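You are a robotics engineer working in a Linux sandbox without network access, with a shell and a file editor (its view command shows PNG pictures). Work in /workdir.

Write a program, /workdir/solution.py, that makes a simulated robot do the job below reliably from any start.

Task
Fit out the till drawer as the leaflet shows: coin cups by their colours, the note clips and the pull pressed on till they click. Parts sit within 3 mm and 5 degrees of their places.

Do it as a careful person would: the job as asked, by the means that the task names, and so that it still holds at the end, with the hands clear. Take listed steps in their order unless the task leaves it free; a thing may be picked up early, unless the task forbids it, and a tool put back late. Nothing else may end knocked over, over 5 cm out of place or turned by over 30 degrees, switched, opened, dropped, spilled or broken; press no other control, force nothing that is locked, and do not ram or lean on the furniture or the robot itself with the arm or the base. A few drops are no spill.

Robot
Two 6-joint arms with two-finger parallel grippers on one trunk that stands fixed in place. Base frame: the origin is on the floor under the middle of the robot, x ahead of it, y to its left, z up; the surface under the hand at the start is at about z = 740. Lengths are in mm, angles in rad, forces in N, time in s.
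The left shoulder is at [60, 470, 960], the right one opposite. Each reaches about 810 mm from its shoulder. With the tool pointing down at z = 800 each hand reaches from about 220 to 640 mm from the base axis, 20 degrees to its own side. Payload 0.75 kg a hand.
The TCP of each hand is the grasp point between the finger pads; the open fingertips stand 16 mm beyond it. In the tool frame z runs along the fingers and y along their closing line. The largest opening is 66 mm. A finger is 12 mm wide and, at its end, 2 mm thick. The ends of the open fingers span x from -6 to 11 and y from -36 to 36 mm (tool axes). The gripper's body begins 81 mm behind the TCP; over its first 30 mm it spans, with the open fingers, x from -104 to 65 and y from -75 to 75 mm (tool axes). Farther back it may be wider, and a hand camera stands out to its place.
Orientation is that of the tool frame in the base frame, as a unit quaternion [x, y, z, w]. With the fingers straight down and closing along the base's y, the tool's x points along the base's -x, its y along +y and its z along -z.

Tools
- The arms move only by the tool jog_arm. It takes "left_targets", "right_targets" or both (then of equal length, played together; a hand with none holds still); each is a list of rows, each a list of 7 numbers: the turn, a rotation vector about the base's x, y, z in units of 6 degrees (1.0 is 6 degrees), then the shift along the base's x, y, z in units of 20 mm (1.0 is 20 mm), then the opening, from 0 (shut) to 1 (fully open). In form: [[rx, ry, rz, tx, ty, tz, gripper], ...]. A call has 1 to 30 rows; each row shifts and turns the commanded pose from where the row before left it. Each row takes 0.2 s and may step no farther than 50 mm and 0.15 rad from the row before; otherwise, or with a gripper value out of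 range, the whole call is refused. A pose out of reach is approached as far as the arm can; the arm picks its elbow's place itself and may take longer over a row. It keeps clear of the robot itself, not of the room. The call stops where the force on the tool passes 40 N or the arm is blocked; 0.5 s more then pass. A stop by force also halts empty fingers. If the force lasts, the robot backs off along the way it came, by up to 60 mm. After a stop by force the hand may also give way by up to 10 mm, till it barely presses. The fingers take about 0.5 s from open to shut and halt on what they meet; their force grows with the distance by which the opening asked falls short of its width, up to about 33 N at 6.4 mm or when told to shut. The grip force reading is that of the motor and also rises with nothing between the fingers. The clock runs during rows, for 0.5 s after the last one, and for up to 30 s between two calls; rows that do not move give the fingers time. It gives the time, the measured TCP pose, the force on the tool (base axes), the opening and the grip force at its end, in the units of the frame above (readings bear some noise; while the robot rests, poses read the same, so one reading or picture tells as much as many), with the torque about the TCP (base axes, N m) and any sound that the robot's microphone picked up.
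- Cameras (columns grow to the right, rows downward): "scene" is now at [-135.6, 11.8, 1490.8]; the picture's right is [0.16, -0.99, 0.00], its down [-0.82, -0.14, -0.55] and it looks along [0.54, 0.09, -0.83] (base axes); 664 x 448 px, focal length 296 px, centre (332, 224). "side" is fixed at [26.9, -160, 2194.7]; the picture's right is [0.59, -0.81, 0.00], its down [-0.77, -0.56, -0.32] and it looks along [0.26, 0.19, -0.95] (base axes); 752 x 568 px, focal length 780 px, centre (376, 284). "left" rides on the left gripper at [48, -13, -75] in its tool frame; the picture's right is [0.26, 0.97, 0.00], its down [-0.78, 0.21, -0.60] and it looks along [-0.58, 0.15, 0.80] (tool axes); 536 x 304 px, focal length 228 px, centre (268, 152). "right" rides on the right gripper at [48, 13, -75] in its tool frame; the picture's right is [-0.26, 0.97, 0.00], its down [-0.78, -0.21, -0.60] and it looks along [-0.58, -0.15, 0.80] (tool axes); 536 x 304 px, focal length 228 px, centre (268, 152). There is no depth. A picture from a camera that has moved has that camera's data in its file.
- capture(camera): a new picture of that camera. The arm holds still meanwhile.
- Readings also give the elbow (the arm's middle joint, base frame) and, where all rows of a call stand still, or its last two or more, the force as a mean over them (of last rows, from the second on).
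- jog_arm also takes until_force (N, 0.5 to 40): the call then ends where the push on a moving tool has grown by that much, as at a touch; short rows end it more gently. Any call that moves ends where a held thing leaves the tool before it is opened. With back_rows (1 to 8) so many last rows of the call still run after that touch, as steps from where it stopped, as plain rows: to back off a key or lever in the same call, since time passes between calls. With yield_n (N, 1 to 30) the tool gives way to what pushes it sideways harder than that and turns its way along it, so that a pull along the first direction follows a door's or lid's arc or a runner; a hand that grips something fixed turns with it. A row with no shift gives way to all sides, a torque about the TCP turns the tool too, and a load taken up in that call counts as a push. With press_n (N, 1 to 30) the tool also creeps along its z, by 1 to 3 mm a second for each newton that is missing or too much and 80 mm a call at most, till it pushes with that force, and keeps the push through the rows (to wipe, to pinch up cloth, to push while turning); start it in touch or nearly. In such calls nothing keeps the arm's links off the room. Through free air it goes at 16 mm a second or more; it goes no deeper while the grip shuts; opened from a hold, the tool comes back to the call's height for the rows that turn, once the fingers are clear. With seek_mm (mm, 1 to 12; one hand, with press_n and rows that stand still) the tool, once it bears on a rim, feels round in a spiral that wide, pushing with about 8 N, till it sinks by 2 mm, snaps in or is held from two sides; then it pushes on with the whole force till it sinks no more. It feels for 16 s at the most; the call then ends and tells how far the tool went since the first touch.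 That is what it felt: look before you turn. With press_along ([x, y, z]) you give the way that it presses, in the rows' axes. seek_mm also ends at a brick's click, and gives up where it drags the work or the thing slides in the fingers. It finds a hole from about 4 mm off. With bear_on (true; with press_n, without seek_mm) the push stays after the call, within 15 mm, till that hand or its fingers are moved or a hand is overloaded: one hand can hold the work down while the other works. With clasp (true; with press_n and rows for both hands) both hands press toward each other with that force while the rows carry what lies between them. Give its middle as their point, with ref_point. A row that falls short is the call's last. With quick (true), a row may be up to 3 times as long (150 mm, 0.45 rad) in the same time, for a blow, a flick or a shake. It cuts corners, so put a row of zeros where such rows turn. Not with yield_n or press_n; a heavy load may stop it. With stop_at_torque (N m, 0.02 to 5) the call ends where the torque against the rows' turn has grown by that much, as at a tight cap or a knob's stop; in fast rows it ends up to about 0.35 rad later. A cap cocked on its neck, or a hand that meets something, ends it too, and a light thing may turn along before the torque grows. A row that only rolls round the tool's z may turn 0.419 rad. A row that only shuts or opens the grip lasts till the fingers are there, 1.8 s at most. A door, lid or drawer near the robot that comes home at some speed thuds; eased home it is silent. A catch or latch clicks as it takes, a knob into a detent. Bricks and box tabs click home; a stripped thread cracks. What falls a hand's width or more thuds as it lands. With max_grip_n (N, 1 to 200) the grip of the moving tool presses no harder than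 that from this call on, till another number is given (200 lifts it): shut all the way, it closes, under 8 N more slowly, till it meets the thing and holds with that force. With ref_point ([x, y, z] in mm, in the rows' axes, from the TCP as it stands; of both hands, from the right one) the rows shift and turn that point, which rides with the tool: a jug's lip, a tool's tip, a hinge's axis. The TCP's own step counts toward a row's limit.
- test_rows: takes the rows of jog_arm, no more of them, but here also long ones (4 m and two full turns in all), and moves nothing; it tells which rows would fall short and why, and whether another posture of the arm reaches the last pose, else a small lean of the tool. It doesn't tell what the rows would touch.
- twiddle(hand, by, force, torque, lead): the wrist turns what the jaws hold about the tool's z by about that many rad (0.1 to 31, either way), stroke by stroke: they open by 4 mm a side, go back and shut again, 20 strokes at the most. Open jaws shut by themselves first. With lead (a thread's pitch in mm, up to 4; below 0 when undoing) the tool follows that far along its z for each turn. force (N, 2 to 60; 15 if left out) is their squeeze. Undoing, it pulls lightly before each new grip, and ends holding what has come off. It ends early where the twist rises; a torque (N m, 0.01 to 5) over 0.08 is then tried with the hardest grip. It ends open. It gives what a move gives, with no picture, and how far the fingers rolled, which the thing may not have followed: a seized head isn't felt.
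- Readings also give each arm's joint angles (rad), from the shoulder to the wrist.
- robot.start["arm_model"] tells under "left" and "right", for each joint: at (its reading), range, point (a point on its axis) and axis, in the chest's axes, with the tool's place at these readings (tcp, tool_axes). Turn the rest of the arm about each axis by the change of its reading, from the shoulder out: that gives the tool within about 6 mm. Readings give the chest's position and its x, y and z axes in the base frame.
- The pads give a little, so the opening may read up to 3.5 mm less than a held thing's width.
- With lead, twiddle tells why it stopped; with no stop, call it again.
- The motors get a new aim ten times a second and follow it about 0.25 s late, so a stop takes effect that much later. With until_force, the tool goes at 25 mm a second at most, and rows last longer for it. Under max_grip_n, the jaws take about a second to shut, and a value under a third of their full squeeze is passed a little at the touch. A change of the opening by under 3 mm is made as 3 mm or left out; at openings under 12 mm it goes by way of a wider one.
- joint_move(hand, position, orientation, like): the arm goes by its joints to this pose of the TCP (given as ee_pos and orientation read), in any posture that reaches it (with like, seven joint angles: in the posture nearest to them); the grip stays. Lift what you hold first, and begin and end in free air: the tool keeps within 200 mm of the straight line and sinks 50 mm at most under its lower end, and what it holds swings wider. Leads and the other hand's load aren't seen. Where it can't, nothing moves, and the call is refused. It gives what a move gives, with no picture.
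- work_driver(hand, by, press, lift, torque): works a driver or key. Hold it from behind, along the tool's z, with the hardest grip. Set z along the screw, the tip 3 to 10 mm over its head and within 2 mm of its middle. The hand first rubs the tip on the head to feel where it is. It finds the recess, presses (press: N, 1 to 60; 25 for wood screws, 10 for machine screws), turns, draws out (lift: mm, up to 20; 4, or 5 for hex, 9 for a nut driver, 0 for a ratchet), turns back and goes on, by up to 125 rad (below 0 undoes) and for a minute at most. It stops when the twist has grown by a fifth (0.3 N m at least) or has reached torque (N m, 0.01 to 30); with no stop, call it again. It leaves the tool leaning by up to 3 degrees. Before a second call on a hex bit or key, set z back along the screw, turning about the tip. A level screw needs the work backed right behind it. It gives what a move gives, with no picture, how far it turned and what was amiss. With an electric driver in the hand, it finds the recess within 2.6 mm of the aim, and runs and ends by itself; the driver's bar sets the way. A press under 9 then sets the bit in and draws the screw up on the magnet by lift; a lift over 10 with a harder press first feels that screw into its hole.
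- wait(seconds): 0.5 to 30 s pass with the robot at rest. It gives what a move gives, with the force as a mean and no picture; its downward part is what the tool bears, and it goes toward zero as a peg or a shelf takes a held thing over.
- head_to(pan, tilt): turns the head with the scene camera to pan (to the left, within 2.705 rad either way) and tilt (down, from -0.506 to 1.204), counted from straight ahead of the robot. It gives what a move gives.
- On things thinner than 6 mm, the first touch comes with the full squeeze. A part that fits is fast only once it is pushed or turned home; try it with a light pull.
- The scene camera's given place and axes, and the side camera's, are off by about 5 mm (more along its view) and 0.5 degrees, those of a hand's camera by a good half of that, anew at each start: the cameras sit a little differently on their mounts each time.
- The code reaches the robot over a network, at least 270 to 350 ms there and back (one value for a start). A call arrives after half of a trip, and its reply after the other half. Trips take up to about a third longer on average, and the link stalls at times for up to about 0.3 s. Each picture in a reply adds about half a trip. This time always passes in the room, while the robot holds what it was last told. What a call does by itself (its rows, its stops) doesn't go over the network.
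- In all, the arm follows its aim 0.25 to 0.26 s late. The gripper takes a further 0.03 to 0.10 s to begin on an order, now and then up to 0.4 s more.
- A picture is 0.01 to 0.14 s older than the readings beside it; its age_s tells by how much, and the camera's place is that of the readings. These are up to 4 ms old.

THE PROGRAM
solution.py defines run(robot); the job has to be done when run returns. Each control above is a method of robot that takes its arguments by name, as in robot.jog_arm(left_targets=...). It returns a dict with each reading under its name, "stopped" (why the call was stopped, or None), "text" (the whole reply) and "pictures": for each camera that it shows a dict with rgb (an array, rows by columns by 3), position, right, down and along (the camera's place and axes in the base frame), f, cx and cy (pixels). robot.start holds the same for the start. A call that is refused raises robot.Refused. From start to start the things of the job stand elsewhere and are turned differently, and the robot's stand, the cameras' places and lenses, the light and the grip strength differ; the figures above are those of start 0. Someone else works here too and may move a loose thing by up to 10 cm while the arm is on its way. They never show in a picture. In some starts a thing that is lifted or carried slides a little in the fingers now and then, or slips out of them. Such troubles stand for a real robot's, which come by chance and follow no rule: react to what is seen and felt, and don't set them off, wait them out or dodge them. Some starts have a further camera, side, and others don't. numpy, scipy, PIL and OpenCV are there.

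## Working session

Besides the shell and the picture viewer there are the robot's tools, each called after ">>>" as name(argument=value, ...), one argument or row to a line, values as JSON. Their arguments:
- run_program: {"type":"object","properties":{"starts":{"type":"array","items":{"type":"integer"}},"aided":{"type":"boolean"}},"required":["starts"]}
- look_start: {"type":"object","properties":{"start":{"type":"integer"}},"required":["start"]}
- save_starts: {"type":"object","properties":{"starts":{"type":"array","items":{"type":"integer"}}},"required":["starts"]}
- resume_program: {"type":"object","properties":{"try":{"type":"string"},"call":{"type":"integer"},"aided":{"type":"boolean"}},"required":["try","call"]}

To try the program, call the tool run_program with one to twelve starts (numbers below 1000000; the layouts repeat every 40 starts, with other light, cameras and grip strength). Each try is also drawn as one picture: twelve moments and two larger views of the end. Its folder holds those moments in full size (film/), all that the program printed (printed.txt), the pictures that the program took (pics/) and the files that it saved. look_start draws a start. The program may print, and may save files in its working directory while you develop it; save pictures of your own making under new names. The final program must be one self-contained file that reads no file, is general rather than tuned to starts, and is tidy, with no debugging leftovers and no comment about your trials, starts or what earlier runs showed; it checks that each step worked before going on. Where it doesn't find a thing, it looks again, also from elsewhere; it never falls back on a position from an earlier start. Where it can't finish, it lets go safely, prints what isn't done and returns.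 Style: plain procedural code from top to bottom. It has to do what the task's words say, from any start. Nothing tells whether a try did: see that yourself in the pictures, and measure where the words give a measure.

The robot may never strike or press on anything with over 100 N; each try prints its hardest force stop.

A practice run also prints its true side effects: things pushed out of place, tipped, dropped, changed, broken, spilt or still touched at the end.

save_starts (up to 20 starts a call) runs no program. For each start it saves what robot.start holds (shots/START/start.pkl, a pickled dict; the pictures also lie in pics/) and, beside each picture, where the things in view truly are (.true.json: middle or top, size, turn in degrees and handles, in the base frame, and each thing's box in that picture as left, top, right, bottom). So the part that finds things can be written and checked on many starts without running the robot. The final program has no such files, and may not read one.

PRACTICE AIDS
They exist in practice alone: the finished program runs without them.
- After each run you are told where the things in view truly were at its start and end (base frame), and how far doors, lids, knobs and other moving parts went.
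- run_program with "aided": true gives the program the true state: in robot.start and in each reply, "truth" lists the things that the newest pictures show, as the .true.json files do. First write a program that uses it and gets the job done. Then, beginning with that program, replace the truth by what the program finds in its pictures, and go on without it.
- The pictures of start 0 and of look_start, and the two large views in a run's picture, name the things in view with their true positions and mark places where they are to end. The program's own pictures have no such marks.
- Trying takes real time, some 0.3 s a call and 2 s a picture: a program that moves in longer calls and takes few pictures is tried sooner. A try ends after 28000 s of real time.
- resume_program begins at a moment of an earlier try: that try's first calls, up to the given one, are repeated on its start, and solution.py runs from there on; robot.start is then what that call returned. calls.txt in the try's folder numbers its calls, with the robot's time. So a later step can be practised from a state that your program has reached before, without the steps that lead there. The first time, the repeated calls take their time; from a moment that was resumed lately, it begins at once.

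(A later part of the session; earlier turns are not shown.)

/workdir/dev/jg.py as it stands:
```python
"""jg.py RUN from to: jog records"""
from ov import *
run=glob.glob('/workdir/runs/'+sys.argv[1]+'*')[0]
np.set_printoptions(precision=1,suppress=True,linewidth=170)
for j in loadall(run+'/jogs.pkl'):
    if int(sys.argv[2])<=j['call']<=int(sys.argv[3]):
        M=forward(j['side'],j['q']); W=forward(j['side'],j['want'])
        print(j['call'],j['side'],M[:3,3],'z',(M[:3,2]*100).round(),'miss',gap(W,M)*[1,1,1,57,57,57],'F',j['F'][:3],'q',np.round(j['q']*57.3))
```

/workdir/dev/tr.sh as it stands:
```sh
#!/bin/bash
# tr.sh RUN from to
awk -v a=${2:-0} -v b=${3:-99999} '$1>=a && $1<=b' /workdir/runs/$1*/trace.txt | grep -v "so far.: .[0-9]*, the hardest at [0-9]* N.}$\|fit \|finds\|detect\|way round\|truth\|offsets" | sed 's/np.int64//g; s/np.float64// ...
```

```bash
cd /workdir; cat src/04_shapes.py; cat src/13_handle.py
```

```text
# ---------------------------------------------------------------- the shapes of the things and of the robot

TABLE, FLOOR, PLATFORM, PLATFORM_TOP = 740., 8., 160., 835.
FRONT_SLOT, LONG_SLOTS, SHORT_SLOTS, NOTCHES = -105., (-81., -25.), (-72., 0., 72.), (-108., -36., 36., 108.)
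RIM = np.array([(-152., -116, 0), (152, -116, 0), (152, 116, 0), (-152, 116, 0)])


def post(a, b, low, high, ease_a, ease_b):
    """The outline of what stands between two slots, with a bevel on each side that is eased."""
    return [(a, low), (b, low), *([(b, high - 1.8), (b - 1.3, high)] if ease_b else [(b, high)]),
            *([(a + 1.3, high), (a, high - 1.8)] if ease_a else [(a, high)])]


def box_shape():
    """Origin under the middle, x along the long dividers, y toward the back wall."""
    pieces = [block(-152, 152, -116, 116, 0, 7.7)]
    for s in (-1, 1):
        pieces.append(block(s * 146.4, s * 152, -116, 116, 7.7, 54))
        for n, (a, b) in enumerate(spans(-116, 116, [(FRONT_SLOT, 12.5)] + [(y, 6.4) for y in LONG_SLOTS])):
            pieces.append(prism(post(a, b, 7.7, 54, n > 0, n < 3), X, s * 141, s * 146.4))
    notches, slots = [(x, 21.2) for x in NOTCHES], [(x, 6.4) for x in SHORT_SLOTS]
    pieces.append(block(-141, 141, 111.5, 116, 7.7, 36))
    pieces += [block(a, b, 111.5, 116, 36, 42) for a, b in spans(-141, 141, notches)]
    pieces += [block(a, b, 106, 111.5, 7.7, 36) for a, b in spans(-141, 141, slots)]
    pieces += [prism(post(a, b, 36, 42, n in (2, 4, 6), n in (1, 3, 5)), Y, 106, 111.5)
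               for n, (a, b) in enumerate(spans(-141, 141, notches + slots))]
    return solid(pieces, 'birch', 3)


def divider_shape(length, notches, side, colour):
    """Origin in the middle; the notches are in the upper (side 1) or the lower half (-1)."""
    teeth = [prism(post(a, b, 0, 13, n > 0, n < len(notches)), Y, -3, 3) * [1, 1, side]
             for n, (a, b) in enumerate(spans(-length / 2, length / 2, [(x, 6.6) for x in notches]))]
    return solid([block(-length / 2, length / 2, -3, 3, -13 * side, 0)] + teeth, colour)


def front_shape():
    """Origin in the middle; the holes face -y."""
    return solid([block(-145, 145, -6, 6, -23, 23)], 'oak', holes=[prism(octagon(x, 0, 4), Y, -6.1, -5) for x in (-24, 24)])


def cup_shape(colour):
    """Origin in the middle."""
    return solid([block(-16, 16, -24.5, 24.5, -20, -17)] + [block(13 * s, 16 * s, -24.5, 24.5, -17, 20) for s in (-1, 1)]
                 + [block(-13, 13, 21.5 * s, 24.5 * s, -17, 20) for s in (-1, 1)], colour)


def clip_shape():
    """Origin between the jaws' roots; the tongue points to -y."""
    bends = [(-8.2, 3.3), (-77, -25.4), (-89.3, -21.8)]
    tongue = [prism([(y, z + t) for y, z in bends[k:k + 2] for t in (-1.45, 1.45)], X, -8.1, 8.1) for k in (0, 1)]
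    return solid([block(-10, 10, -8.2, 8.2, 0, 16.5)] + [block(-10, 10, 5.4 * s, 8.2 * s, -10.5, 0) for s in (-1, 1)] + tongue, 'black')


def pull_shape():
    """The pegs point to +y; the posts end at y = 7."""
    bar = [(-10 + y * a, z * b) for y, z in [(5, 6), (3, 7.8)] for a in (-1, 1) for b in (-1, 1)]
    return solid([prism(bar, X, -38, 38)] + [block(x - 6, x + 6, -5, 7, -6, 6) for x in (-24, 24)]
                 + [prism(octagon(x, 0, 2.8), Y, 7, 15) for x in (-24, 24)], 'brass')


def rail_shape():
    return solid([block(-107, 107, -4.6, 4.6, 0, 27.3), block(-107, 107, 4.6, 34, 0, 4.3)], 'green')


def rack_shape():
    return solid([block(52 * s, 72 * s, -118, 118, 0, 14) for s in (-1, 1)]
                 + [block(-52, 52, 98 * s, 118 * s, 0, 3.7) for s in (-1, 1)], 'green')


def leaflet_shape():
    return solid([prism([(0, 0), (2, 0), (167, 254), (165, 254)], X, -213, 213)], 'white', 5)


def taper(*sections):
    return np.array([(x, y, z) for z, x0, x1, y0, y1 in sections for x in (x0, x1) for y in (y0, y1)], float)


def finger_shape(side):
    """In the tool frame, with the hand shut."""
    root = prism([(-22.4, -39.7), (18.8, -39.7), (26.5, -47), (29, -52), (27, -58), (19, -63), (-19, -63), (-25, -55)], Y, 5.6, 23)
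    pieces = [taper((16, -2.3, 7.6, 0, 1), (-39.7, -22.4, 18.8, 5.6, 25.2)), root, block(-19, 19, 7, 25, -81, -63)]
    return solid([piece * [1, side, 1] for piece in pieces], 'black', 2.2)


def hand_shape(side):
    return solid([block(-24, 24, -75, 75, -112, -81), block(-30, 30, -32, 32, -215, -112),
                  block(24, 65, -15 * side - 12, -15 * side + 12, -95, -73),
                  prism([(-24, -100), (-66, -100), (-92, -88), (-106, -118), (-70, -140), (-24, -140)], Y, -23, 23)], 'black', 7)
# ---------------------------------------------------------------- taking, passing and setting down

def grasp_of(part):
    """The index of the listed grasp that is nearest to the way in which the part is held."""
    probes = np.array([PAD, PAD + [20, 0, 0], PAD - [0, 0, 30]])
    return norm(apply(part.kind.grasps.frames, probes) - apply(inv(part.M), probes), axis=2).sum(1).argmin()


def close_on(arm, part, index):
    """Shuts the fingers on the part. The pads centre it and turn it square to themselves."""
    grasp, width = part.kind.grasps.frames[index], part.kind.grasps.widths[index]
    set_fingers(arm, 0, max_grip_n=part.kind.force)
    dev_note('closed', arm.name, part.name, width, arm.width)  # dev
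    if not width - 5.5 < arm.width < width + 2.5:
        set_fingers(arm, width + 14)
        raise Trouble('the fingers did not close on the %s as they should' % part.name)
    M = inv(arm.M) @ pose(part)
    across, pinch = (M @ grasp)[:3, Y], apply(M @ grasp, PAD)
    square = frame_of(np.r_[0, 0, 0, np.cross(across, [0, 1, 0])])
    M = shift(*pinch * [1, 0, 1]) @ square @ shift(*-pinch) @ M
    if part.parent is not None and part.parent.side:
        part.parent.held = None
    put(part, arm, arm.M @ M, spread_of((1, .15, 1), (.25, 1.5, .15)), arm.M @ shift(*PAD))
    arm.held, part.width = part, min(arm.width, width - .7)


def let_go(arm, extra=10):
    """Opens the fingers; the part stays where it is."""
    part, arm.held = arm.held, None
    put(part, None, pose(part), spread_of((1.5, 1.5, 1), (1, 1, 1.5)))
    set_fingers(arm, part.width + 1 + extra)


def take(part, arm, index, extra):
    """Comes down on a part that rests, and grips it."""
    grasp, width = part.kind.grasps.frames[index], part.kind.grasps.widths[index]
    park(other(arm))
    arm.opening, expected = 66., pose(part)
    travel(arm, shift(z=HOVER) @ expected @ grasp)
    loosen(part, part.kind.leeway / 16)
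    seen, inspected, part.inspected = look(arm.camera, part), part.inspected, False
    if not (inspected if seen is None else seen) or certainty(part) < 3:
        part.inspected = inspect(part) or seen
        if not part.inspected:
            lose(part)
            raise Trouble('the %s is not where it was' % part.name)
        part.leads = part.leads + 1
        return False
    if np.abs(apply(pose(part), part.shape.corners) - apply(expected, part.shape.corners)).max() > 12:
        return False
    arm.opening, across = min(width + extra, 66), (pose(part) @ grasp)[:3, Y]
    up = unit([0, 0, 1] - across[Z] * across)
    slide(arm, shift(*30 * up) @ pose(part) @ grasp, 15)
    if look(arm.camera, part) is False:
        lift(arm, 40)
        return False
    part.misses += 1
    slide(arm, shift(*14 * up) @ pose(part) @ grasp, 10)
    if norm(gap(arm.M, shift(*14 * up) @ pose(part) @ grasp)[:3]) > 2:
        settle(arm, shift(*14 * up) @ pose(part) @ grasp, -up, 1)
    slide(arm, pose(part) @ grasp, 5)
    try:
        if norm(gap(arm.M, pose(part) @ grasp)[:3]) > 4:
            raise Trouble('the fingers met something on the way to the %s' % part.name)
        close_on(arm, part, index)
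    except Trouble:
        lift(arm)
        loosen(part, *leeway(part))
        raise
    part.misses = 0
    return True


def take_up(arm):
    """Lifts the held part. One that lies near the table's edge is brought inward on the way, where there is room."""
    spot = pose(arm.held)[:3, 3]
    outward = world.table[(world.table @ [*spot[:2], 1]).argmax(), :2]
    top = shift(*-outward * np.clip(100 - over_table(spot), 0, 70), HOVER) @ arm.M
    for bend in (shift(z=straight) @ arm.M for straight in (14, 48, HOVER)):
        frames = np.vstack([between(wanted(arm), bend, 6), between(bend, top, 8)])
        path = backward(arm.side, frames)
        if strain(arm, frames[6:]).max() < np.inf and arm_room(arm, path[7:], 6).min() > 5 and np.abs(np.diff(path, axis=0)).max() < .4:
            return jog(arm, paced(arm.side, path, 15))
    lift(arm)


def check_held(arm):
    """Looks how the part lies in the fingers."""
    part = arm.held
    loosen(part, spread_of((1.5, 0, 1.5), (0, 1.5, 0)), arm.M @ shift(*PAD))
    return look(arm.camera, part)


def pass_on(giver, index, M):
    """The other hand takes the part by the given grasp, with the giver's tool at frame M."""
    taker, part = other(giver), giver.held
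    grasp, width = part.kind.grasps.frames[index], part.kind.grasps.widths[index]
    park(taker)
    travel(giver, M)
    check_held(giver)
    taker.opening = min(width + 20, 66)
    travel(taker, pose(part) @ grasp @ shift(z=-55))
    look(taker.camera, part)
    slide(taker, pose(part) @ grasp @ shift(z=-25))
    look(taker.camera, part)
    slide(taker, pose(part) @ grasp @ shift(z=-7), 8)
    slide(taker, pose(part) @ grasp, 5)
    given = part.width
    try:
        close_on(taker, part, index)
    except Trouble:
        slide(taker, taker.M @ shift(z=-55))
        raise
    set_fingers(giver, given + 16)
    slide(giver, giver.M @ shift(z=-55))
    park(giver)


def set_down(arm, M):
    """Sets the held part down so that it rests at frame M."""
    part = arm.held
    park(other(arm))
    box_was = pose(world.box)
    travel(arm, shift(z=HOVER) @ M @ inv(part.M))
    check_held(arm)
    if in_box(M[:3, 3]):
        M = pose(world.box) @ inv(box_was) @ M
    slide(arm, shift(z=8) @ M @ inv(part.M))
    slide(arm, shift(z=-1.5) @ M @ inv(part.M), 4, learning=0)
    let_go(arm)
    lift(arm)


def put_away(arm):
    """Sets the held part down in any way in which it can rest; a little short of the table where the fingers stand out."""
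    part = arm.held
    holds, keep_off = [(arm, inv(part.M), part.width)], [(world.box_room, pose(world.box))]
    for rise in (0, 4, 8, 20):
        for rest in [part.kind.rests[k] for k in np.argsort(part.kind.rest_costs[:, grasp_of(part)])] + part.kind.landings:
            M = free_spot(part, shift(z=rise) @ rest, holds, keep_off)
            if M is not None:
                set_down(arm, M)
                return put(part, None, shift(z=-rise) @ M, part.kind.leeway / 4)
    raise Trouble('no free spot for the %s' % part.name)


def empty_hands():
    for arm in world.arms:
        if arm.held:
            put_away(arm)


def plan_nudge(arm, part, count=12000):
    """The best way for the arm to shift a part toward more room and nearer to an arm.
    It drags the part by a grasp that need not be square, or else pushes it with shut fingers."""
    skin, others, grasps = apply(pose(part), part.shape.skin), bodies_on_table(part), part.kind.grasps
    index, skews = rng.integers(len(grasps.frames), size=4 * count), rng.uniform(-1, 1, (4 * count, 3)) * [.25, .25, .7]
    pads = pose(part) @ grasps.frames[index] @ shift(*PAD)
    pads[:, :3, :3] = Rotation.from_rotvec(skews).as_matrix() @ pads[:, :3, :3]
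    tools, middle = pads @ shift(*-PAD), skin.mean(0)
    able = np.flatnonzero((descent_strain(arm, tools) < np.inf) & (tools[:, Z, Z] < -.55))[:900]
    able = np.resize(able[stance_cost(arm, tools[able], 0, others) < np.inf], count)
    heading, length, run_up, extra = rng.uniform([-np.pi, 20, 8, 8], [np.pi, 90, 35, 30], (count, 4)).T
    ways, pushes = spin(Z, heading)[:, :3, X], rng.random(count) < .4
    moves, openings = ways * length[:, None], np.where(pushes, 0, np.minimum(grasps.widths[index[able]] + extra, 66))
    starts, ends = shifts(-ways * (pushes * run_up)[:, None]) @ tools[able], shifts(moves) @ tools[able]
    room = room_around(rng.choice(skin, 80) + moves[:, None] + [0, 0, 3], others, 20, -np.inf).min(1)
    passage = room_around(rng.choice(skin, 80) + moves[:, None] * rng.random((80, 1)) + [0, 0, 3], others, 0, -np.inf).min(1)
    lever = np.abs(np.cross(pads[able, :3, 3] - middle, ways)[:, Z])
    losses = norm((middle + moves - [400, np.copysign(330, middle[Y]), 0]) * [.2, .12, 0], axis=1) + pads[able, Z, 3] / 5
    losses += np.where(pushes, 9 + lever / 3, 10 * norm(skews[able], axis=1)) + np.where(room > 0, -room / 2 - 3 * passage, np.inf)
    losses[(passage < -2) & in_box(middle)] = np.inf
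    best = cheapest(descent_strain(arm, starts) + descent_strain(arm, ends) + losses, 900)
    costs = losses[best] + 2 * stance_cost(arm, starts[best], openings[best], bodies_on_table()) + stance_cost(arm, ends[best], openings[best], others)
    return [(costs[k], arm, starts[best[k]], ends[best[k]], openings[best[k]]) for k in cheapest(costs, 1)]


def nudge(part):
    """Shifts a part that cannot be taken where it lies."""
    choices = [choice for arm in world.arms for choice in plan_nudge(arm, part)]
    if not choices:
        lose(part)
        raise Trouble('the %s can be neither taken nor shifted' % part.name)
    _, arm, start, end, opening = min(choices, key=lambda choice: choice[0])
    dev_note('MARK', 'NUDGE', gap(start, end)[:3].round(), opening)  # dev
    park(other(arm))
    arm.opening = opening
    travel(arm, shift(z=HOVER) @ start)
    slide(arm, shift(z=25) @ start)
    settle(arm, shift(z=18) @ start, -np.eye(3)[Z], 1)
    lose(part)
    slide(arm, start, 5, learning=0)
    set_fingers(arm, 0, max_grip_n=part.kind.force)
    for M in (start, end):
        slide(arm, shift(z=8 if opening else 0) @ M, 5, learning=0)
    set_fingers(arm, opening)
    lift(arm)


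def change_grip(arm, place, limit):
    """Passes the held part on or sets it down, if that leads home at a cost under the limit.
    Each kind of change that is tried costs more from then on, so that no way is tried for ever."""
    part, kind, grasps, side = arm.held, place.kind, place.kind.grasps, int(arm is world.arms[1])
    for _ in range(8):
        taking = onward_costs(place) + grasps.costs
        passing = np.where(kind.apart[grasp_of(part)], place.passing[side] + taking[1 - side], np.inf)
        setting = place.setting[side, :, :, None] + (kind.rest_costs + kind.rest_costs[:, [grasp_of(part)]])[:, None] + taking
        dev_note('change', passing.min(), setting.min())  # dev
        if min(passing.min(), setting.min()) >= limit:
            break
        if passing.min() < setting.min():
            for index in cheapest(passing, 10):
                place.passing[side] += .5
                M = meeting(arm, grasps.frames[index], grasps.widths[index])
                if M is not None:
                    try:
                        pass_on(arm, index, M)
                    except Trouble:
                        place.passing[side] += 4
                        raise
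                    return True
        else:
            rest, taker, _ = np.unravel_index(setting.argmin(), setting.shape)
            for index in cheapest(setting[rest, taker], 5):
                place.setting[side, rest, taker] += 2
                M = free_spot(part, kind.rests[rest], [(arm, inv(part.M), part.width), (world.arms[taker], grasps.frames[index], grasps.widths[index])])
                if M is not None:
                    set_down(arm, M)
                    return True
    return False
```

```bash
cd /workdir/dev; python3 st.py 053_start175 | cut -c1-400; grep -n "RESULT" ../runs/053_start175*/trace.txt | tail -14 | cut -c1-200
```

```text
175 -3 c c c c c c
175 -2 @62 L49 L49 L16.4 L10 SLID3 SLID1
175 0 @152 R6 a3 37/37 R(0/13) R(-0/0)
175 1 @202 R6 L6 a3 36/39 R(0/12) R(0/0)
175 2 @266 R6 a2 23/25 1/2 -3/-1 R(-1/-0)
175 3 @323 R6 L6 a3 24/27 2/6 -1/0 R(-1/0)
175 4 @381 R6 L6 a4 25/27 4/4 -1/-1 R(-1/-0)
175 5 @444 R12 L12 a4 36/37 -2/-1 R(-0/0)
175 6 @499 L49 a3 30/31 15/15 1/1 R(0/2) L49 44/50 a3 30/31 16/17 4/5 R(-0/4) L49 41/49 53/59 a2 31/31 25/25 17/17 6/6 R(-0/2) R(0/1) L49 43/48 a2 30/31 17/17 3/4 R(1/3) L49 43/49 a4 31/32 17/17 3/3 R(0/1) L49 46/53 a3 30/30 17/18 3/4 R(-1/2) L49 41/48 52/58 a3 31/32 17/18 5/5 R(-0/1) L49 42/48 a1 29/30 16/16 2/4 R(1/5) L49 43/48 a3 30/31 16/17 3/3
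175 -1 @898
374:266 559 RESULT long divider True False [ 0.35 -0.34  0.04] [ 0.37 -0.23  0.33]
490:323 669 RESULT short divider True False [-0.85 -0.12 -0.52] [-0.36 -0.08 -0.12]
599:381 798 RESULT short divider True False [-0.29 -0.37 -0.89] [-0.04 -0.23  0.23]
714:444 946 RESULT short divider True False [-0.26 -0.18 -0.71] [ 0.18 -0.09 -0.04]
802:499 1064 RESULT front True False [-0.03 -0.51 -0.07] [ 0.02 -0.15  0.17]
896:540 1153 RESULT red cup True False [ 0.77 -1.19  0.17] [ 2.02 -0.47  1.59]
1018:583 1242 RESULT red cup True False [-0.72 -2.5  -0.38] [3.79 0.36 4.14]
1166:633 1347 RESULT red cup True False [-0.28 -0.6  -0.4 ] [1.17 1.27 2.26]
1186:648 1376 RESULT red cup True False [ 1.77 -1.32  0.33] [3.53 0.54 1.24]
1298:690 1462 RESULT red cup True False [ 1.27 -0.56  0.51] [ 4.6  -0.06  3.45]
1430:735 1549 RESULT red cup True False [ 0.5  -0.98  0.37] [3.2  0.59 0.78]
1556:779 1637 RESULT red cup True False [ 2.1  -0.76 -0.75] [4.36 0.59 1.99]
1701:824 1721 RESULT red cup True False [ 1.73 -1.36 -0.4 ] [ 3.36 -0.08  0.96]
1808:863 1798 RESULT red cup True False [ 4.24 -1.8   1.15] [5.95 0.6  5.18]
```

```bash
cd /workdir/dev; ./tr.sh 053_start175 522 545 200; cat hooks.py
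```

```text
522 1117 pressed 30.66 [-7.2, 6.3, 1.1]
523 1117 height [ 1.5   1.5  29.96] [ 2.91  1.74 31.26]
527 1134 pressed 15.59 [-6.3, 7.1, 1.3]
528 1134 height [ 0.32  0.44 14.62] [ 1.08  0.64 15.38]
530 1138 pressed 1.08 [-0.3, 1.0, 2.8]
531 1138 height [-0.39 -0.98  0.95] [ 0.48 -0.58  1.45]
540 1153 RESULT red cup True False [ 0.77 -1.19  0.17] [ 2.02 -0.47  1.59]
540 1153 pick cost 3.69 ['red cup', 'left'] [(261), 13]
# ---- dev hooks (not in the final program)
import os, pickle, time, sys, glob, json, traceback
np.set_printoptions(precision=2, suppress=True, linewidth=170)
class DevStop(BaseException): pass
DEV = Record(begun=0., calls=0, t=0., out=None, pics=[], jogs=[], last=None, truth=None, n=0, t0=time.time())
def dev_note(*a):
    if DEV.out is None: DEV.out = open('trace.txt', 'w')
    print('%d %.0f' % (DEV.calls, DEV.t), *[round(float(x), 2) if isinstance(x, (float, np.floating)) else x for x in a], file=DEV.out, flush=True)
def dev_robot(robot):
    def wrap(name):
        def call(**kw):
            r = getattr(robot, name)(**kw); DEV.calls += 1; DEV.t = r.get('time_s', DEV.t); DEV.last = r
            odd = {k: v for k, v in r.items() if v is not None and k not in robot.start and k not in ("truth", "taken", "pictures") and v != "" and 'joints allow' not in k and 'mean' not in k and 'so far' not in k}
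            if 'click' in r['text'] or 'sound' in r['text']: dev_note('SOUND', [l for l in r['text'].split('\n') if 'click' in l or 'sound' in l])
            if odd or r.get('stopped'): dev_note('  reply', name, r.get('stopped'), odd)
            if DEV.t - DEV.begun > CFG.get('limit', 500): dev_note('LIMIT'); raise DevStop()
            return r
        return call
    return Record(start=robot.start, Refused=robot.Refused, **{n: wrap(n) for n in ('jog_arm', 'capture', 'joint_move', 'head_to', 'wait')})
def dev_reply(arm, rows, reply): pass
def dev_jog(arm, touching):
    r = DEV.last
    with open('jogs.pkl', 'ab') as f: pickle.dump(dict(call=DEV.calls, side=arm.side, aim=arm.aim, want=arm.want, q=arm.q, way=arm.way, sag=arm.sag, touching=touching, synced=arm.synced, held=arm.held and arm.held.name, F=np.r_[r[arm.name + '_wrist_force'], r[arm.name + '_wrist_torque']]), f)
def dev_snap(camera, reply):
    DEV.n += 1; DEV.shot = reply['pictures'][camera.name]; DEV.truth = reply.get('truth'); os.makedirs('v', exist_ok=True)
    cv2.imwrite('v/%d.png' % DEV.calls, np.asarray(DEV.shot['rgb'])[..., 2::-1]); DEV.piccall = DEV.calls
def dev_done(camera):
    with open('views.pkl', 'ab') as f:
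        pickle.dump(dict(call=DEV.piccall, cam=camera.name, C=pose(camera), f=DEV.shot['f'], cx=DEV.shot['cx'], cy=DEV.shot['cy'], truth=DEV.truth,
                         bodies=[(n.name + ('%d' % (n.M[1, 3] > 0 or n is n.parent.fingers[1]) if 'finger' in n.name else ''), pose(n)) for n in world.nodes if n.shape is not None and known(n)]), f)
def dev_fit(camera, thing, f, tag=''):
    if f is not None: dev_note('    fit', camera.name[0], thing.name, tag, 'n%d s%.2f w%.2f u%.0f' % (f.count, f.score, f.weakest, f.surprise), 'd%.1f' % norm(f.twist[:3]), '' if quality(f) > thing.kind.fair else 'BAD')
def dev_truth(tag):
    if not DEV.truth: return
    for t in DEV.truth:
        c = [n for n in [world.box] + world.parts if known(n) and n.name.split()[-1] == t['name'].split()[-1]]
        if not c: continue
        d = [apply(pose(n), np.array([0, 0, 27.]) if n is world.box else np.zeros(3)) - t['centre'] for n in c]; k = np.argmin(norm(d, axis=1))
        if c[k] is world.box or c[k].parent is not None or in_box(pose(c[k])[:3, 3]): dev_note('    truth', tag, t['name'], d[k].round(1), t['yaw'], t['tilt'])
CFG = json.load(open('/workdir/dev/cfg.json'))
def dev_step(k):
    steps = CFG.get('steps')
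    if steps is not None and k not in steps and k >= 0: return False
    dev_note('STEP', k, world.places[k].kind.name, 'cpu %.0f' % time.process_time(), 'real %.0f' % (time.time() - DEV.t0))
    robot, world.robot = world.robot, None; DEV.begun = DEV.t
    for n in world.nodes:
        if hasattr(n, 'pic'): n.pic = Record(f=n.pic.f, size=n.pic.size, centre=n.pic.centre)
    with open('ck_%d.pkl' % DEV.calls, 'wb') as f: pickle.dump((DEV.calls, DEV.t, world), f)
    open('ck_%d_%.1f.t' % (DEV.calls, DEV.t), 'w'); world.robot = robot
    return True
def dev_resume(robot):
    if robot.start['time_s'] < 1: return False
    src = CFG['resume']
    DEV.calls, DEV.t, w = pickle.load(open('/workdir/runs/%s/ck_%d.pkl' % tuple(src), 'rb'))
    vars(world).update(vars(w)); world.robot = robot; DEV.begun = DEV.t
    exec(CFG.get('exec', ''))
    if CFG.get("rekind"):
        for old, new in zip(world.places, list_places()): vars(old).update({**vars(new), "part": old.part, "done": old.done, "mate": new.mate and world.places[old.number - 1]})
        for name, kind in make_kinds().items(): vars(world.kinds[name]).update(vars(kind))
        for n in [world.box] + world.parts: n.shape = n.kind.shape; n.inspected = False
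        for name in {part.name for part in world.parts}: study(world.kinds[name])
    return True
def dev_survey():
    for arm in world.arms: park(arm)
    snap(world.scene); dev_done(world.scene); out = []
    for t in DEV.truth or []:
        c = [n for n in [world.box] + world.parts if known(n) and n.name.split()[-1] == t['name'].split()[-1] and ('divider' not in n.name or n.name == t['name'])]
        if not c: out.append(t['name'] + ' MISSING'); continue
        d = [apply(pose(n), n.shape.middle) - t['centre'] for n in c]; k = np.argmin(norm(d, axis=1))
        out.append('%s%s %.0f' % (t['name'].split()[-1][0], '' if certainty(c[k]) > 3 else '?', norm(d[k])))
    print('SURVEY t=%.0f' % DEV.t, ' '.join(out), 'unknown:', [n.name for n in world.fixtures + world.parts if not known(n)])
real_travel = travel; DEV.dropped = set()
def travel(arm, M):
    if arm.held and id(arm.held) not in DEV.dropped and np.random.random() < CFG.get('drop', 0) * (1 + 5 * (arm.held.name == 'pull')) and arm.synced:
        DEV.dropped.add(id(arm.held))
        path = paced(arm.side, route(arm, backward(arm.side, M)), 32)
        jog(arm, path[:np.random.randint(1, min(len(path), CFG.get('far', 99)) + 1)]); part = arm.held
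        dev_note('MARK', 'DROP', pose(part)[:3, 3].round())
        lose(part); set_fingers(arm, 66); send(standing(arm, 3))
        raise Trouble('a part slipped out of the fingers')
    real_travel(arm, M)
def dev_state():
    return ' '.join('%d%s' % (p.number, '' if p.done else '!') for p in world.places if p.number in CFG.get('steps', range(19)))
def run(robot):
    global print
    robot = dev_robot(robot); say = print; times = []
    print = lambda *a, **k: say(*a, **k) if 'file' in k or 'SURVEY' in str(a[0]) else None
    try:
        if not dev_resume(robot):
            set_up(robot)
            if not any(try_to(survey) for _ in range(5)): return
            dev_step(-2)
            any(try_to(bring_box, world.places) is not None for _ in range(3))
        for k, place in enumerate(world.places):
            if not place.done and dev_step(k):
                try:
                    while not place.done and place.tries < 35:
                        now = place.mate if place.mate and not place.mate.done else place
                        if now.tries >= 35: break
                        work_on(now)
                except DevStop:
                    DEV.begun = DEV.t; try_to(recover)
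                except Exception:
                    dev_note('CRASH', traceback.format_exc()); say('CRASH', traceback.format_exc()[-300:]); try_to(recover)
                times.append('%d%s:%.0f' % (k, '' if place.done else '!!', DEV.t))
                if not place.done and (CFG.get('halt') or sum('!' in t for t in times) >= CFG.get('fails', 3)): break
        dev_step(-1)
        if known(world.box) and over_table(apply(pose(world.box), RIM)).min() < -15:
            any(try_to(bring_box, []) is not None for _ in range(3))
        any(try_to(rest_arms) for _ in range(3))
        snap(world.scene); dev_done(world.scene)
    except DevStop: pass
    finally: say(' '.join(times))
```

```bash
cd /workdir/dev; python3 jg.py 053_start175 524 541; grep -h "after" ../runs/05[013]_start*/trace.txt | head -30 | cut -c1-200
```

```text
524 1 [459.4  -4.1 817.2] z [  3. -41. -91.] miss [-2.1  0.  -1.6  0.1  0.  -0.2] F [-6.3  7.1  0.3] q [ 45.  52.  57.  20.  54. 130.]
526 1 [461.4  -3.7 804.9] z [  2. -41. -91.] miss [-0.5  3.  -4.1  0.3  0.5  0.2] F [-0.4  1.1  1.9] q [ 45.  53.  57.  20.  53. 130.]
527 1 [461.5  -6.8 804.5] z [  3. -41. -91.] miss [-0.5  0.7 -1.5  0.1  0.2  0.1] F [-6.3  7.1  1.3] q [ 45.  54.  56.  20.  53. 130.]
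529 1 [462.1  -8.1 796. ] z [  3. -42. -91.] miss [ 0.5  1.6 -1.8  0.3 -0.   0.1] F [ 1.  -0.5  2.7] q [ 45.  55.  57.  21.  51. 129.]
530 1 [462.3  -8.5 789.9] z [  3. -42. -91.] miss [ 0.6  1.3 -1.   0.1  0.2  0.4] F [-0.3  1.   2.8] q [ 45.  55.  57.  21.  51. 129.]
533 1 [460.2  -7.  792.9] z [  2. -41. -91.] miss [-1.6  1.7 -8.4  0.7  0.5 -0.1] F [-0.2 -0.5 -2.9] q [ 45.  55.  56.  21.  52. 129.]
534 1 [459.7  -6.8 851.6] z [  2. -42. -91.] miss [-0.8  0.   1.  -0.3 -0.  -0.2] F [ 1.  -1.4 -2.9] q [ 45.  50.  55.  19.  58. 132.]
537 1 [394.5 -23.2 836.4] z [ 12. -14. -98.] miss [-0.  -2.8  7.  -0.6 -0.4  0.6] F [-4.4  7.3  0.5] q [56. 50. 54. -1. 65. 54.]
539 1 [461.2  17.5 838.4] z [ 21. -11. -97.] miss [ 2.   0.4 -1.7 -0.3 -0.  -0.1] F [-1.1  0.8  0.9] q [ 50.  51.  53.  -6.  64. -67.]
541 1 [460.6  -4.8 854.7] z [  5. -49. -87.] miss [-1.4  1.9 -4.3  0.5  0.2 -0.4] F [ 7.8 -7.6 -1.8] q [ 44.  47.  62.  24.  51. 126.]
193 384     truth after till drawer box [-1.2 -3.3 -0.1] 94.0 0
193 384     truth after long divider [-1.  -3.1 -0.5] 94.0 4
277 525     truth after till drawer box [-1.8 -3.4  0. ] 94.0 0
277 525     truth after long divider [-1.9 -3.5  0.5] 94.0 0
316 598     truth after till drawer box [-2.1 -3.9  0. ] 94.0 0
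316 598     truth after long divider [-2.2 -4.   0.5] 94.0 0
316 598     truth after long divider [-2.4 -4.7  0.4] 94.0 0
358 684     truth after till drawer box [-1.4 -4.2  0. ] 94.0 0
358 684     truth after long divider [-1.5 -4.4  0.5] 94.0 0
358 684     truth after long divider [-1.8 -5.2  0.4] 94.0 0
358 684     truth after short divider [-1.6 -5.   0.2] -176.0 0
407 783     truth after till drawer box [-0.5 -4.   0. ] 94.0 0
407 783     truth after long divider [-1.6 -4.1  0.5] 94.0 0
407 783     truth after long divider [-0.9 -4.3  0.4] 94.0 0
407 783     truth after short divider [-1.3 -4.1  0. ] -176.0 0
407 783     truth after short divider [-1.1 -3.8  0.2] -176.0 0
457 884     truth after till drawer box [-1.5 -3.   0. ] 94.0 0
457 884     truth after long divider [-1.6 -3.   0.5] 94.0 0
457 884     truth after long divider [-2.  -3.3  0.4] 94.0 0
457 884     truth after short divider [-0.6 -3.4 -0.4] -176.0 0
457 884     truth after short divider [-1.3 -4.   0. ] -176.0 0
457 884     truth after short divider [-1.2 -3.8  0.2] -176.0 0
527 1022     truth after till drawer box [-1.4 -3.5  0. ] 95.0 0
527 1022     truth after long divider [-1.5 -3.5  0.5] 95.0 0
527 1022     truth after long divider [-0.9 -3.7  0.5] 95.0 0
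527 1022     truth after short divider [-0.6 -4.  -0.3] -176.0 0
527 1022     truth after short divider [-1.2 -3.5  0.1] -175.0 0
527 1022     truth after short divider [-1.  -3.3  0.2] -175.0 0
527 1022     truth after oak front [-0.5 -3.7  0. ] 95.0 90
649 1286     truth after till drawer box [-2.4 -3.7  0. ] 95.0 0
```

```bash
cd /workdir/dev; for r in 050 051 053; do python3 st.py $r 6 7 8 9 10 11 12 13; done | awk '{n=gsub(/R\(/,"R("); if (n>1 || length($0)>110) print}' | cut -c1-260; for r in 050 051 053; do python3 st.py $r 6 7 8 9 10 11 12 13; done | wc -l
```

```text
144 6 @527 L49 R49=49.5 a3 30/30 24/24 23/24 24/24 47/48 a4 [600]!the red cup does not go! R49 a6 29/29 17/17 4/4 R(0/2)
144 9 @734 L49 a1 27/28 20/21 19/20 40/41 55/56 [774]!the yellow cup does not go! R(1/2) a4 33/33 19/20 3/3 R(0/1)
144 10 @808 L49 a2 29/30 17/17 2/2 R(-2/3) R(-2/1)
145 13 @657 L49 R49 a2 31/32 22/23 9/12 50/53 [704]!the grey cup does not go! R(0/1) a2 29/30 17/18 2/2 R(-1/2)
146 12 @605 L49 R49 a3 31/31 17/18 5/5 R(-0/0) R49 44/48 a2 30/31 16/17 0/2 R(0/0)
147 10 @605 L49 a4 29/30 15/15 2/2 R(-9/-8) [654]!no way to take a yellow! NUDGE [-98. -21. 0.] 0.0 u u u u u u c [707]!the yellow cup is not where! u u u u u u L49 [816]!the box is not where it! a4 40/40 47/47 a4 40/40 47/47 a4 [879]!the yellow cup does not g
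149 10 @565 [575]!the yellow cup is not where! c L49 R49 [619]!the fingers met something on the! R49 a7 30/31 19/19 4/4 R(-1/1)
151 10 @591 L49 [614]!the fingers met something on the! R49 a2 31/31 17/18 2/5 R(-1/2) R(0/3) R(-1/2)
152 8 @569 L49 R49 a3 28/29 18/19 8/9 R(0/1) R49 45/46 a4 28/28 18/19 4/4 R(1/3) R(0/1)
152 9 @684 L49 a2 31/32 17/18 3/3 R(-1/3) R(-0/1)
152 12 @827 L49 a6 27/27 17/17 4/4 R(-0/-0) L49 46/47 a3 30/30 17/17 4/4 R(-0/1)
152 13 @916 L49 a3 30/30 17/18 2/2 R(-1/3) R(-1/1)
154 11 @604 L49 a2 29/30 15/15 1/2 R(-1/2) R(-1/-0)
154 12 @659 L49 a3 29/29 15/16 0/1 R(-1/2) R(-0/1)
155 10 @759 L49 a2 31/31 18/18 4/4 R(-3/-2) L32 48/50 L49 a2 30/30 16/17 1/2 R(-0/1)
156 10 @502 L49 a1 29/29 17/18 1/1 R(-1/2) R(0/1)
156 11 @555 L49 a2 30/31 19/20 2/5 R(-1/3) R(-1/1)
157 6 @361 L49 a2 32/33 19/19 3/4 R(-0/0) L49 48/49 a2 30/31 17/17 2/4 R(1/1)
157 10 @555 L49 a1 31/31 15/15 4/5 R(-3/1) R49 47/47 a3 30/30 17/17 2/3 R(-1/-0) R49 46/47 a2 33/33 18/18 3/3 R(-1/0) R49 44/45 a6 32/33 18/18 4/4 R(0/1)
158 9 @445 L49 a3 29/30 17/17 2/2 R(-1/3) R(-0/1)
158 10 @502 L49 a1 28/32 16/16 3/3 R(-0/2) R(-2/2)
161 6 @379 L49 a2 32/33 16/17 3/4 R(0/2) R(-1/1)
161 8 @466 L49 a3 32/32 18/18 5/5 R(0/3) R(1/2)
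161 10 @561 L49 a3 32/32 16/16 5/5 R(1/2) R(1/1)
162 6 @359 L49 SLID2 SLID3 SLID2 SLID4 SLID2 SLID2 SLID2 SLID2 SLID5 SLID3 SLID3 SLID1 SLID1 SLID2 SLID4 SLID2 SLID3 SLID1 SLID2 SLID2
163 6 @460 L49 a6 30/31 18/18 3/4 R(0/2) L49 47/49 a2 30/31 17/18 4/5 R(-0/-0)
163 11 @689 L49 a2 29/30 15/16 1/2 R(-2/3) R(-1/1)
164 6 @445 L49 a2 29/30 17/17 3/3 R(-1/3) R(-0/0)
165 6 @374 L49 a3 30/30 17/17 4/4 R(-0/3) R(0/0)
166 6 @534 L49 a4 31/31 18/18 5/5 R(-2/2) L49 a2 29/29 15/16 3/4 R(-0/0)
167 12 @661 L49 a3 33/34 17/17 3/3 R(-1/2) R(-1/1)
168 7 @532 L49 a3 32/32 14/14 9/11 R(0/3) R(-0/1)
162 6 @410 L49 a3 34/35 16/16 6/6 R(-0/1) R49=49.3 48/56 a2 30/30 15/16 8/9 R(-0/1)
162 12 @710 L49 a2 29/29 16/17 2/3 R(-2/2) L49 47/49 a2 29/29 18/18 3/3 R(0/2)
169 6 @360 L49 a2 31/31 18/19 3/4 R(0/1) L49 46/46 a2 31/32 18/18 4/4 R(-0/3) L49 47/49 a3 30/30 17/18 4/5 R(1/2)
169 8 @516 L49 a3 27/28 15/15 3/3 R(0/5) R(1/1)
169 10 @601 L49 a2 27/27 15/16 4/5 R(1/1) R49 48/48 a1 31/31 16/16 1/2 R(-2/0) R49 49/50 a1 29/30 17/17 2/3 R(-1/1) R49 47/48 a3 31/31 18/18 3/3 R(-0/1)
171 13 @635 L49=0.0 [644]!the fingers did not close on! [648]!the grey cup is not where! c L49 a2 31/31 16/16 1/1 R(-1/1)
175 6 @499 L49 a3 30/31 15/15 1/1 R(0/2) L49 44/50 a3 30/31 16/17 4/5 R(-0/4) L49 41/49 53/59 a2 31/31 25/25 17/17 6/6 R(-0/2) R(0/1) L49 43/48 a2 30/31 17/17 3/4 R(1/3) L49 43/49 a4 31/32 17/17 3/3 R(0/1) L49 46/53 a3 30/30 17/18 3/4 R(-1/2) L49 41/48 52/58 a
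271
```

```bash
cd /workdir; cat src/08_reach.py; sed -n 1,140p src/10_look.py
```

```text
# ---------------------------------------------------------------- room and reach

HAND_CORNERS = np.array([(x, s * y, z) for s in (-1, 1) for xs, y, z in [
    ((-3, 8), 34, 16), ((-12, 13), 46, -5), ((-16, 16), 52, -18), ((-22, 22), 58, -32), ((-26, 65), 22, -71),
    ((-24, 24), 75, -81), ((-92,), 23, -88), ((-106,), 23, -118), ((-30, 30), 32, -215)] for x in xs])


def cheapest(costs, count):
    """The indices of up to so many finite costs, the lowest first."""
    return np.argsort(costs)[:min(count, (costs < np.inf).sum())]


def limbs(arm):
    frames = joint_frames(arm.side, backward(arm.side, arm.M))
    return [(world.upper_arm, frames[1]), (world.forearm, frames[2])]


def arm_of(node):
    return node if node is None or node.side else arm_of(node.parent)


def other(arm):
    return world.arms[arm is world.arms[0]]


def bodies_on_table(*but):
    return [(node.shape, pose(node)) for node in world.nodes
            if node.shape is not None and known(node) and arm_of(node) is None and all(node is not b for b in but)]


def bodies_of(arm):
    """The arm with its fingers and what it holds; also shifted to where it is about to go."""
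    bodies = limbs(arm) + [(node.shape, pose(node)) for node in world.nodes if node.shape is not None and arm_of(node) is arm]
    return bodies + [(shape, shift(*step) @ M) for step in arm.sweep for shape, M in bodies]


def within(points, low, high):
    return ((points > low) & (points < high)).all(-1)


def room_around(points, bodies, most, level=TABLE):
    """How much room each point has from the table's top and the bodies, up to a limit."""
    flat = points.reshape(-1, 3)
    heights = flat[:, Z].copy()
    room = np.minimum(heights - level, most)
    for shape, M in bodies:
        near = np.flatnonzero(heights < apply(M, shape.corners)[..., Z].max() + most)
        local = apply(inv(M), flat[near])
        close = within(local, shape.low - most, shape.high + most)
        near, local = near[close], local[close]
        for corners, planes in zip(shape.corners, shape.planes) if len(near) else ():
            close = within(local, corners.min(0) - most, corners.max(0) + most)
            room[near[close]] = np.minimum(room[near[close]], distance(planes[None], local[close]))
    return room.reshape(points.shape[:-1])


def hand_room(arm, frames, openings, bodies, most=10, level=TABLE):
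    """The room that the hand has at each tool frame. Its body is kept farther off than its fingers."""
    rooms = []
    for k in range(0, len(frames), 60):
        half = np.broadcast_to(openings, len(frames))[k:k + 60, None, None] / 2
        points = apply(frames[k:k + 60], arm.skin + half * arm.spreads)
        rooms.append((room_around(points, bodies, most + arm.margins.max(), level) - arm.margins).min(1))
    return np.concatenate(rooms) if rooms else np.zeros(0)


def platform_room(arm, q):
    """The robot keeps a hand, which it takes to be wide open, off its platform. The room that is left at these readings."""
    points = apply(forward(arm.side, q.T), HAND_CORNERS)
    return np.maximum(points[..., X] - PLATFORM - 20, points[..., Z] - PLATFORM_TOP).min(-1)


def strain(arm, frames):
    """How awkward each tool frame is for the arm; infinite where it is out of reach."""
    q = backward(arm.side, frames) - arm.offset
    reach = norm(frames[..., :3, 3] - WRIST_TO_TCP * frames[..., :3, Z] - shoulder(arm.side), axis=-1)
    spare = np.minimum(q - JOINT_LOW, JOINT_HIGH - q).min(-1)
    cost = (np.maximum(reach - 545, 0) / 25) ** 2 + (np.maximum(.25 - spare, 0) / .18) ** 2 + 4 * (1 + frames[..., Z, Z])
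    able, room = (spare > 0) & (reach < 591), np.zeros(reach.shape)
    room[able] = platform_room(arm, q[able])
    return np.where(room > 4, cost + .05 * q[..., 5] ** 2 + (np.maximum(16 - room, 0) / 7) ** 2, np.inf)


def descent_strain(arm, frames):
    return np.maximum(strain(arm, frames), strain(arm, shift(z=HOVER) @ frames) - 1)


def stance_cost(arm, frames, openings, bodies):
    """The cost of coming down on each tool frame and standing there with the fingers that far apart."""
    cost = descent_strain(arm, frames)
    cost[frames[:, Z, Z] > -.45] = np.inf
    able = np.flatnonzero(cost < np.inf)
    room = hand_room(arm, frames[able], np.broadcast_to(openings, len(frames))[able], bodies, 5)
    cost[able] += np.where(room > .3, (np.maximum(4 - room, 0) / 2) ** 2, np.inf)
    return cost


def arm_room(arm, path, most=25, bodies=None):
    """The room that the whole arm and what it holds have at each row of joint angles."""
    frames = joint_frames(arm.side, path.T)
    bodies = bodies or bodies_on_table() + bodies_of(other(arm))
    room = hand_room(arm, frames[-1], max(arm.opening, arm.width), bodies, most)
    room = np.minimum(room, 2 * platform_room(arm, path - arm.offset) - 6)
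    carried = [(frames[1], world.upper_arm.skin), (frames[2], world.forearm.skin)]
    if arm.held:
        carried.append((frames[-1] @ arm.held.M, arm.held.shape.skin))
    points = np.concatenate([apply(M, skin) for M, skin in carried], 1)
    return np.minimum(room, room_around(points, bodies, most).min(1))


def imagine(arm, M=None):
    """Lets the arm stand at a tool frame for the sake of planning, or puts it back where it is."""
    arm.M = forward(arm.side, arm.q + arm.offset + arm.slack) if M is None else M
# ---------------------------------------------------------------- looking for things and at things

def snap(camera):
    reply = world.robot.capture(camera=camera.name)
    shot, arm = reply['pictures'][camera.name], camera.parent
    camera.pic = picture(shot)
    dev_snap(camera, reply)  # dev
    if arm:
        arm.q = sharpen(arm.side, arm.q, arm.lens, shot['position'])
        imagine(arm)
    return shot


def quality(fit):
    return 0 if fit is None or fit.count <= 16 or fit.surprise > 40 else (fit.score + fit.weakest) / 2


def seated_spread(place, depth):
    """The spread of a part that is guided in its place but may stand that far out; and the frame that it is counted in."""
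    along, radius = np.abs(place.way), place.kind.shape.radius
    tilts = np.minimum(np.where(along, 40, 57 * depth) / radius, 4)
    return spread_of(np.where(along, depth, .5 + 2 * np.abs(place.wall) * (place.mate is None)), tilts), pose(world.box) @ shift(*place.M[:3, 3])


def leeway(thing):
    """How a thing may have shifted unseen: a spread, and the frame that it is counted in."""
    arm = arm_of(thing)
    if arm:
        return spread_of((7, .2, 7), (.3, 8, .3)), arm.M @ shift(*PAD)
    if thing.parent is world.box:
        return next(seated_spread(place, 6) for place in world.places if place.part is thing)
    return free_play(thing.kind, pose(thing)), None


def is_sunk(thing, fit):
    """Whether the fit would put a seated part through the box's floor."""
    return thing.parent is world.box and apply(thing.M @ frame_of(fit.twist), thing.shape.corners)[..., Z].min() < FLOOR - 4.5


def best_fit(camera, thing):
    """Fits the thing where it is expected. Where that goes badly it looks wider, and then whether the thing has shifted."""
    fit = match(camera, thing)
    if fit is None or fit.count <= thing.kind.least:
        return None
    dev_fit(camera, thing, fit)  # dev

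    def bettered(spread):
        again = max((match(camera, thing, spread=spread) for _ in range(2)), key=quality)
        dev_fit(camera, thing, again, 'again')  # dev
        better = quality(again) > max(quality(fit) + .06, thing.kind.fair)
        return again if better and again.count > .6 * fit.count and not is_sunk(thing, again) else None

    if quality(fit) < .58:
        fit = bettered(3 * relation(thing, camera)[1]) or fit
    if quality(fit) < .56 or fit.surprise > 20:
        kept = world.cov.copy()
        loosen(thing, *leeway(thing))
        shifted = bettered(None)
        if shifted:
            return shifted
        world.cov = kept
    return fit


def own_edges(edges, rival):
    """Which of the edge points lie on no edge of the rival."""
    apart = edges.pixels[:, None] - rival.pixels
    return ~((np.abs((apart * rival.normal).sum(2)) < 2) & (norm(apart, axis=2) < 20) & (np.abs(edges.normal @ rival.normal.T) > .85)).any(1)


def turn_round(camera, thing, M):
    """Weighs frame M against those that look much the same, by the edges in which they differ. True if one of them wins."""
    exact, leads = spread_of(.05, .02), []
    for turn in thing.kind.unlike:
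        fits = [match(camera, thing, M @ T, exact) for T in (np.eye(4), turn)]
        if None in fits:
            return False
        leads.append(np.subtract(*[(a.trust - .35)[own_edges(a.edges, b.edges)].sum() for a, b in (fits, fits[::-1])]))
    thing.leads = thing.leads + np.array(leads)
    dev_note('  way round', thing.name, np.round(leads, 1), np.round(thing.leads, 1))  # dev
    if thing.leads.min() > -2.5:
        return False
    turn = thing.kind.unlike[thing.leads.argmin()]
    change = np.eye(len(world.cov))
    change[thing.slot, thing.slot] = adjoint(inv(turn))
    thing.M, thing.leads, world.cov = thing.M @ turn, 0 * thing.leads, change @ world.cov @ change.T
    return True


def certainty(thing):
    """By how much the thing's way round leads over the others."""
    return thing.leads.min(initial=np.inf)


def follow(camera, thing):
    """Learns the thing's place from the last picture. True if it is seen, False if it is gone, None if that can't be told."""
    fit = best_fit(camera, thing)
    for _ in range(2):
        if fit and fit.score > .35 and camera.parent and certainty(thing) < 15 and turn_round(camera, thing, pose(thing) @ frame_of(fit.twist)):
            fit = best_fit(camera, thing)
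        else:
            break
    thing.quality = quality(fit)
    if thing.quality > thing.kind.fair:
        learn(thing, camera, fit)
        return True
    return False if fit and fit.count > 2 * thing.kind.least else None


def look(camera, *things):
    """Takes a picture and follows the box and the things in it. Tells whether the last of them is seen."""
    snap(camera)
    seen = None
    for thing in [world.box] * (known(world.box) and all(thing is not world.box for thing in things)) + list(things):
        seen = thing.seen = follow(camera, thing)
    dev_done(camera)  # dev
    return seen


def detect(camera, things):
    """Looks in the last picture for those of the things whose place isn't known, and gives the ones found.
    The surest finds are taken first."""
    missing = [thing for thing in dict(zip(map(id, things), things)).values() if thing.M is None]
    samples = list({thing.name: thing for thing in missing}.values()) * (1 if camera.parent else 2)
    finds = [(*find, thing.kind) for thing in samples for find in judge_all(camera, thing)]
    dev_note('  finds', camera.name, {n.name: sorted([round(float(f[0]), 2) for f in finds if f[2].name == n.name])[:-5:-1] for n in missing})  # dev
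    for score, M, kind in sorted(finds, key=lambda find: -find[0]):
        thing = next((thing for thing in missing if thing.kind is kind and thing.M is None), None)
        if thing is None or score < kind.sure - .06 * (camera.parent is None):
            continue
        points, taken = apply(M, kind.shape.inner), [t for t in world.fixtures + world.parts if known(t) and t.name != kind.holder]
        if np.mean(room_around(points, [(t.shape, pose(t)) for t in taken], 5, -np.inf) < 4) > (.2 if kind.grasps else .5):
            continue
        put(thing, None, M, free_play(kind, M) + spread_of((6, 6, 0), (0, 0, 1)))
        thing.leads, thing.doubts = np.zeros(len(kind.unlike)), 0
        thing.seen = follow(camera, thing)
        dev_note('  detect', thing.name, round(score, 2), M[:3, 3].round(), thing.seen)  # dev
        if not thing.seen and kind.grasps:
            thing.M = None
    dev_done(camera)  # dev
```

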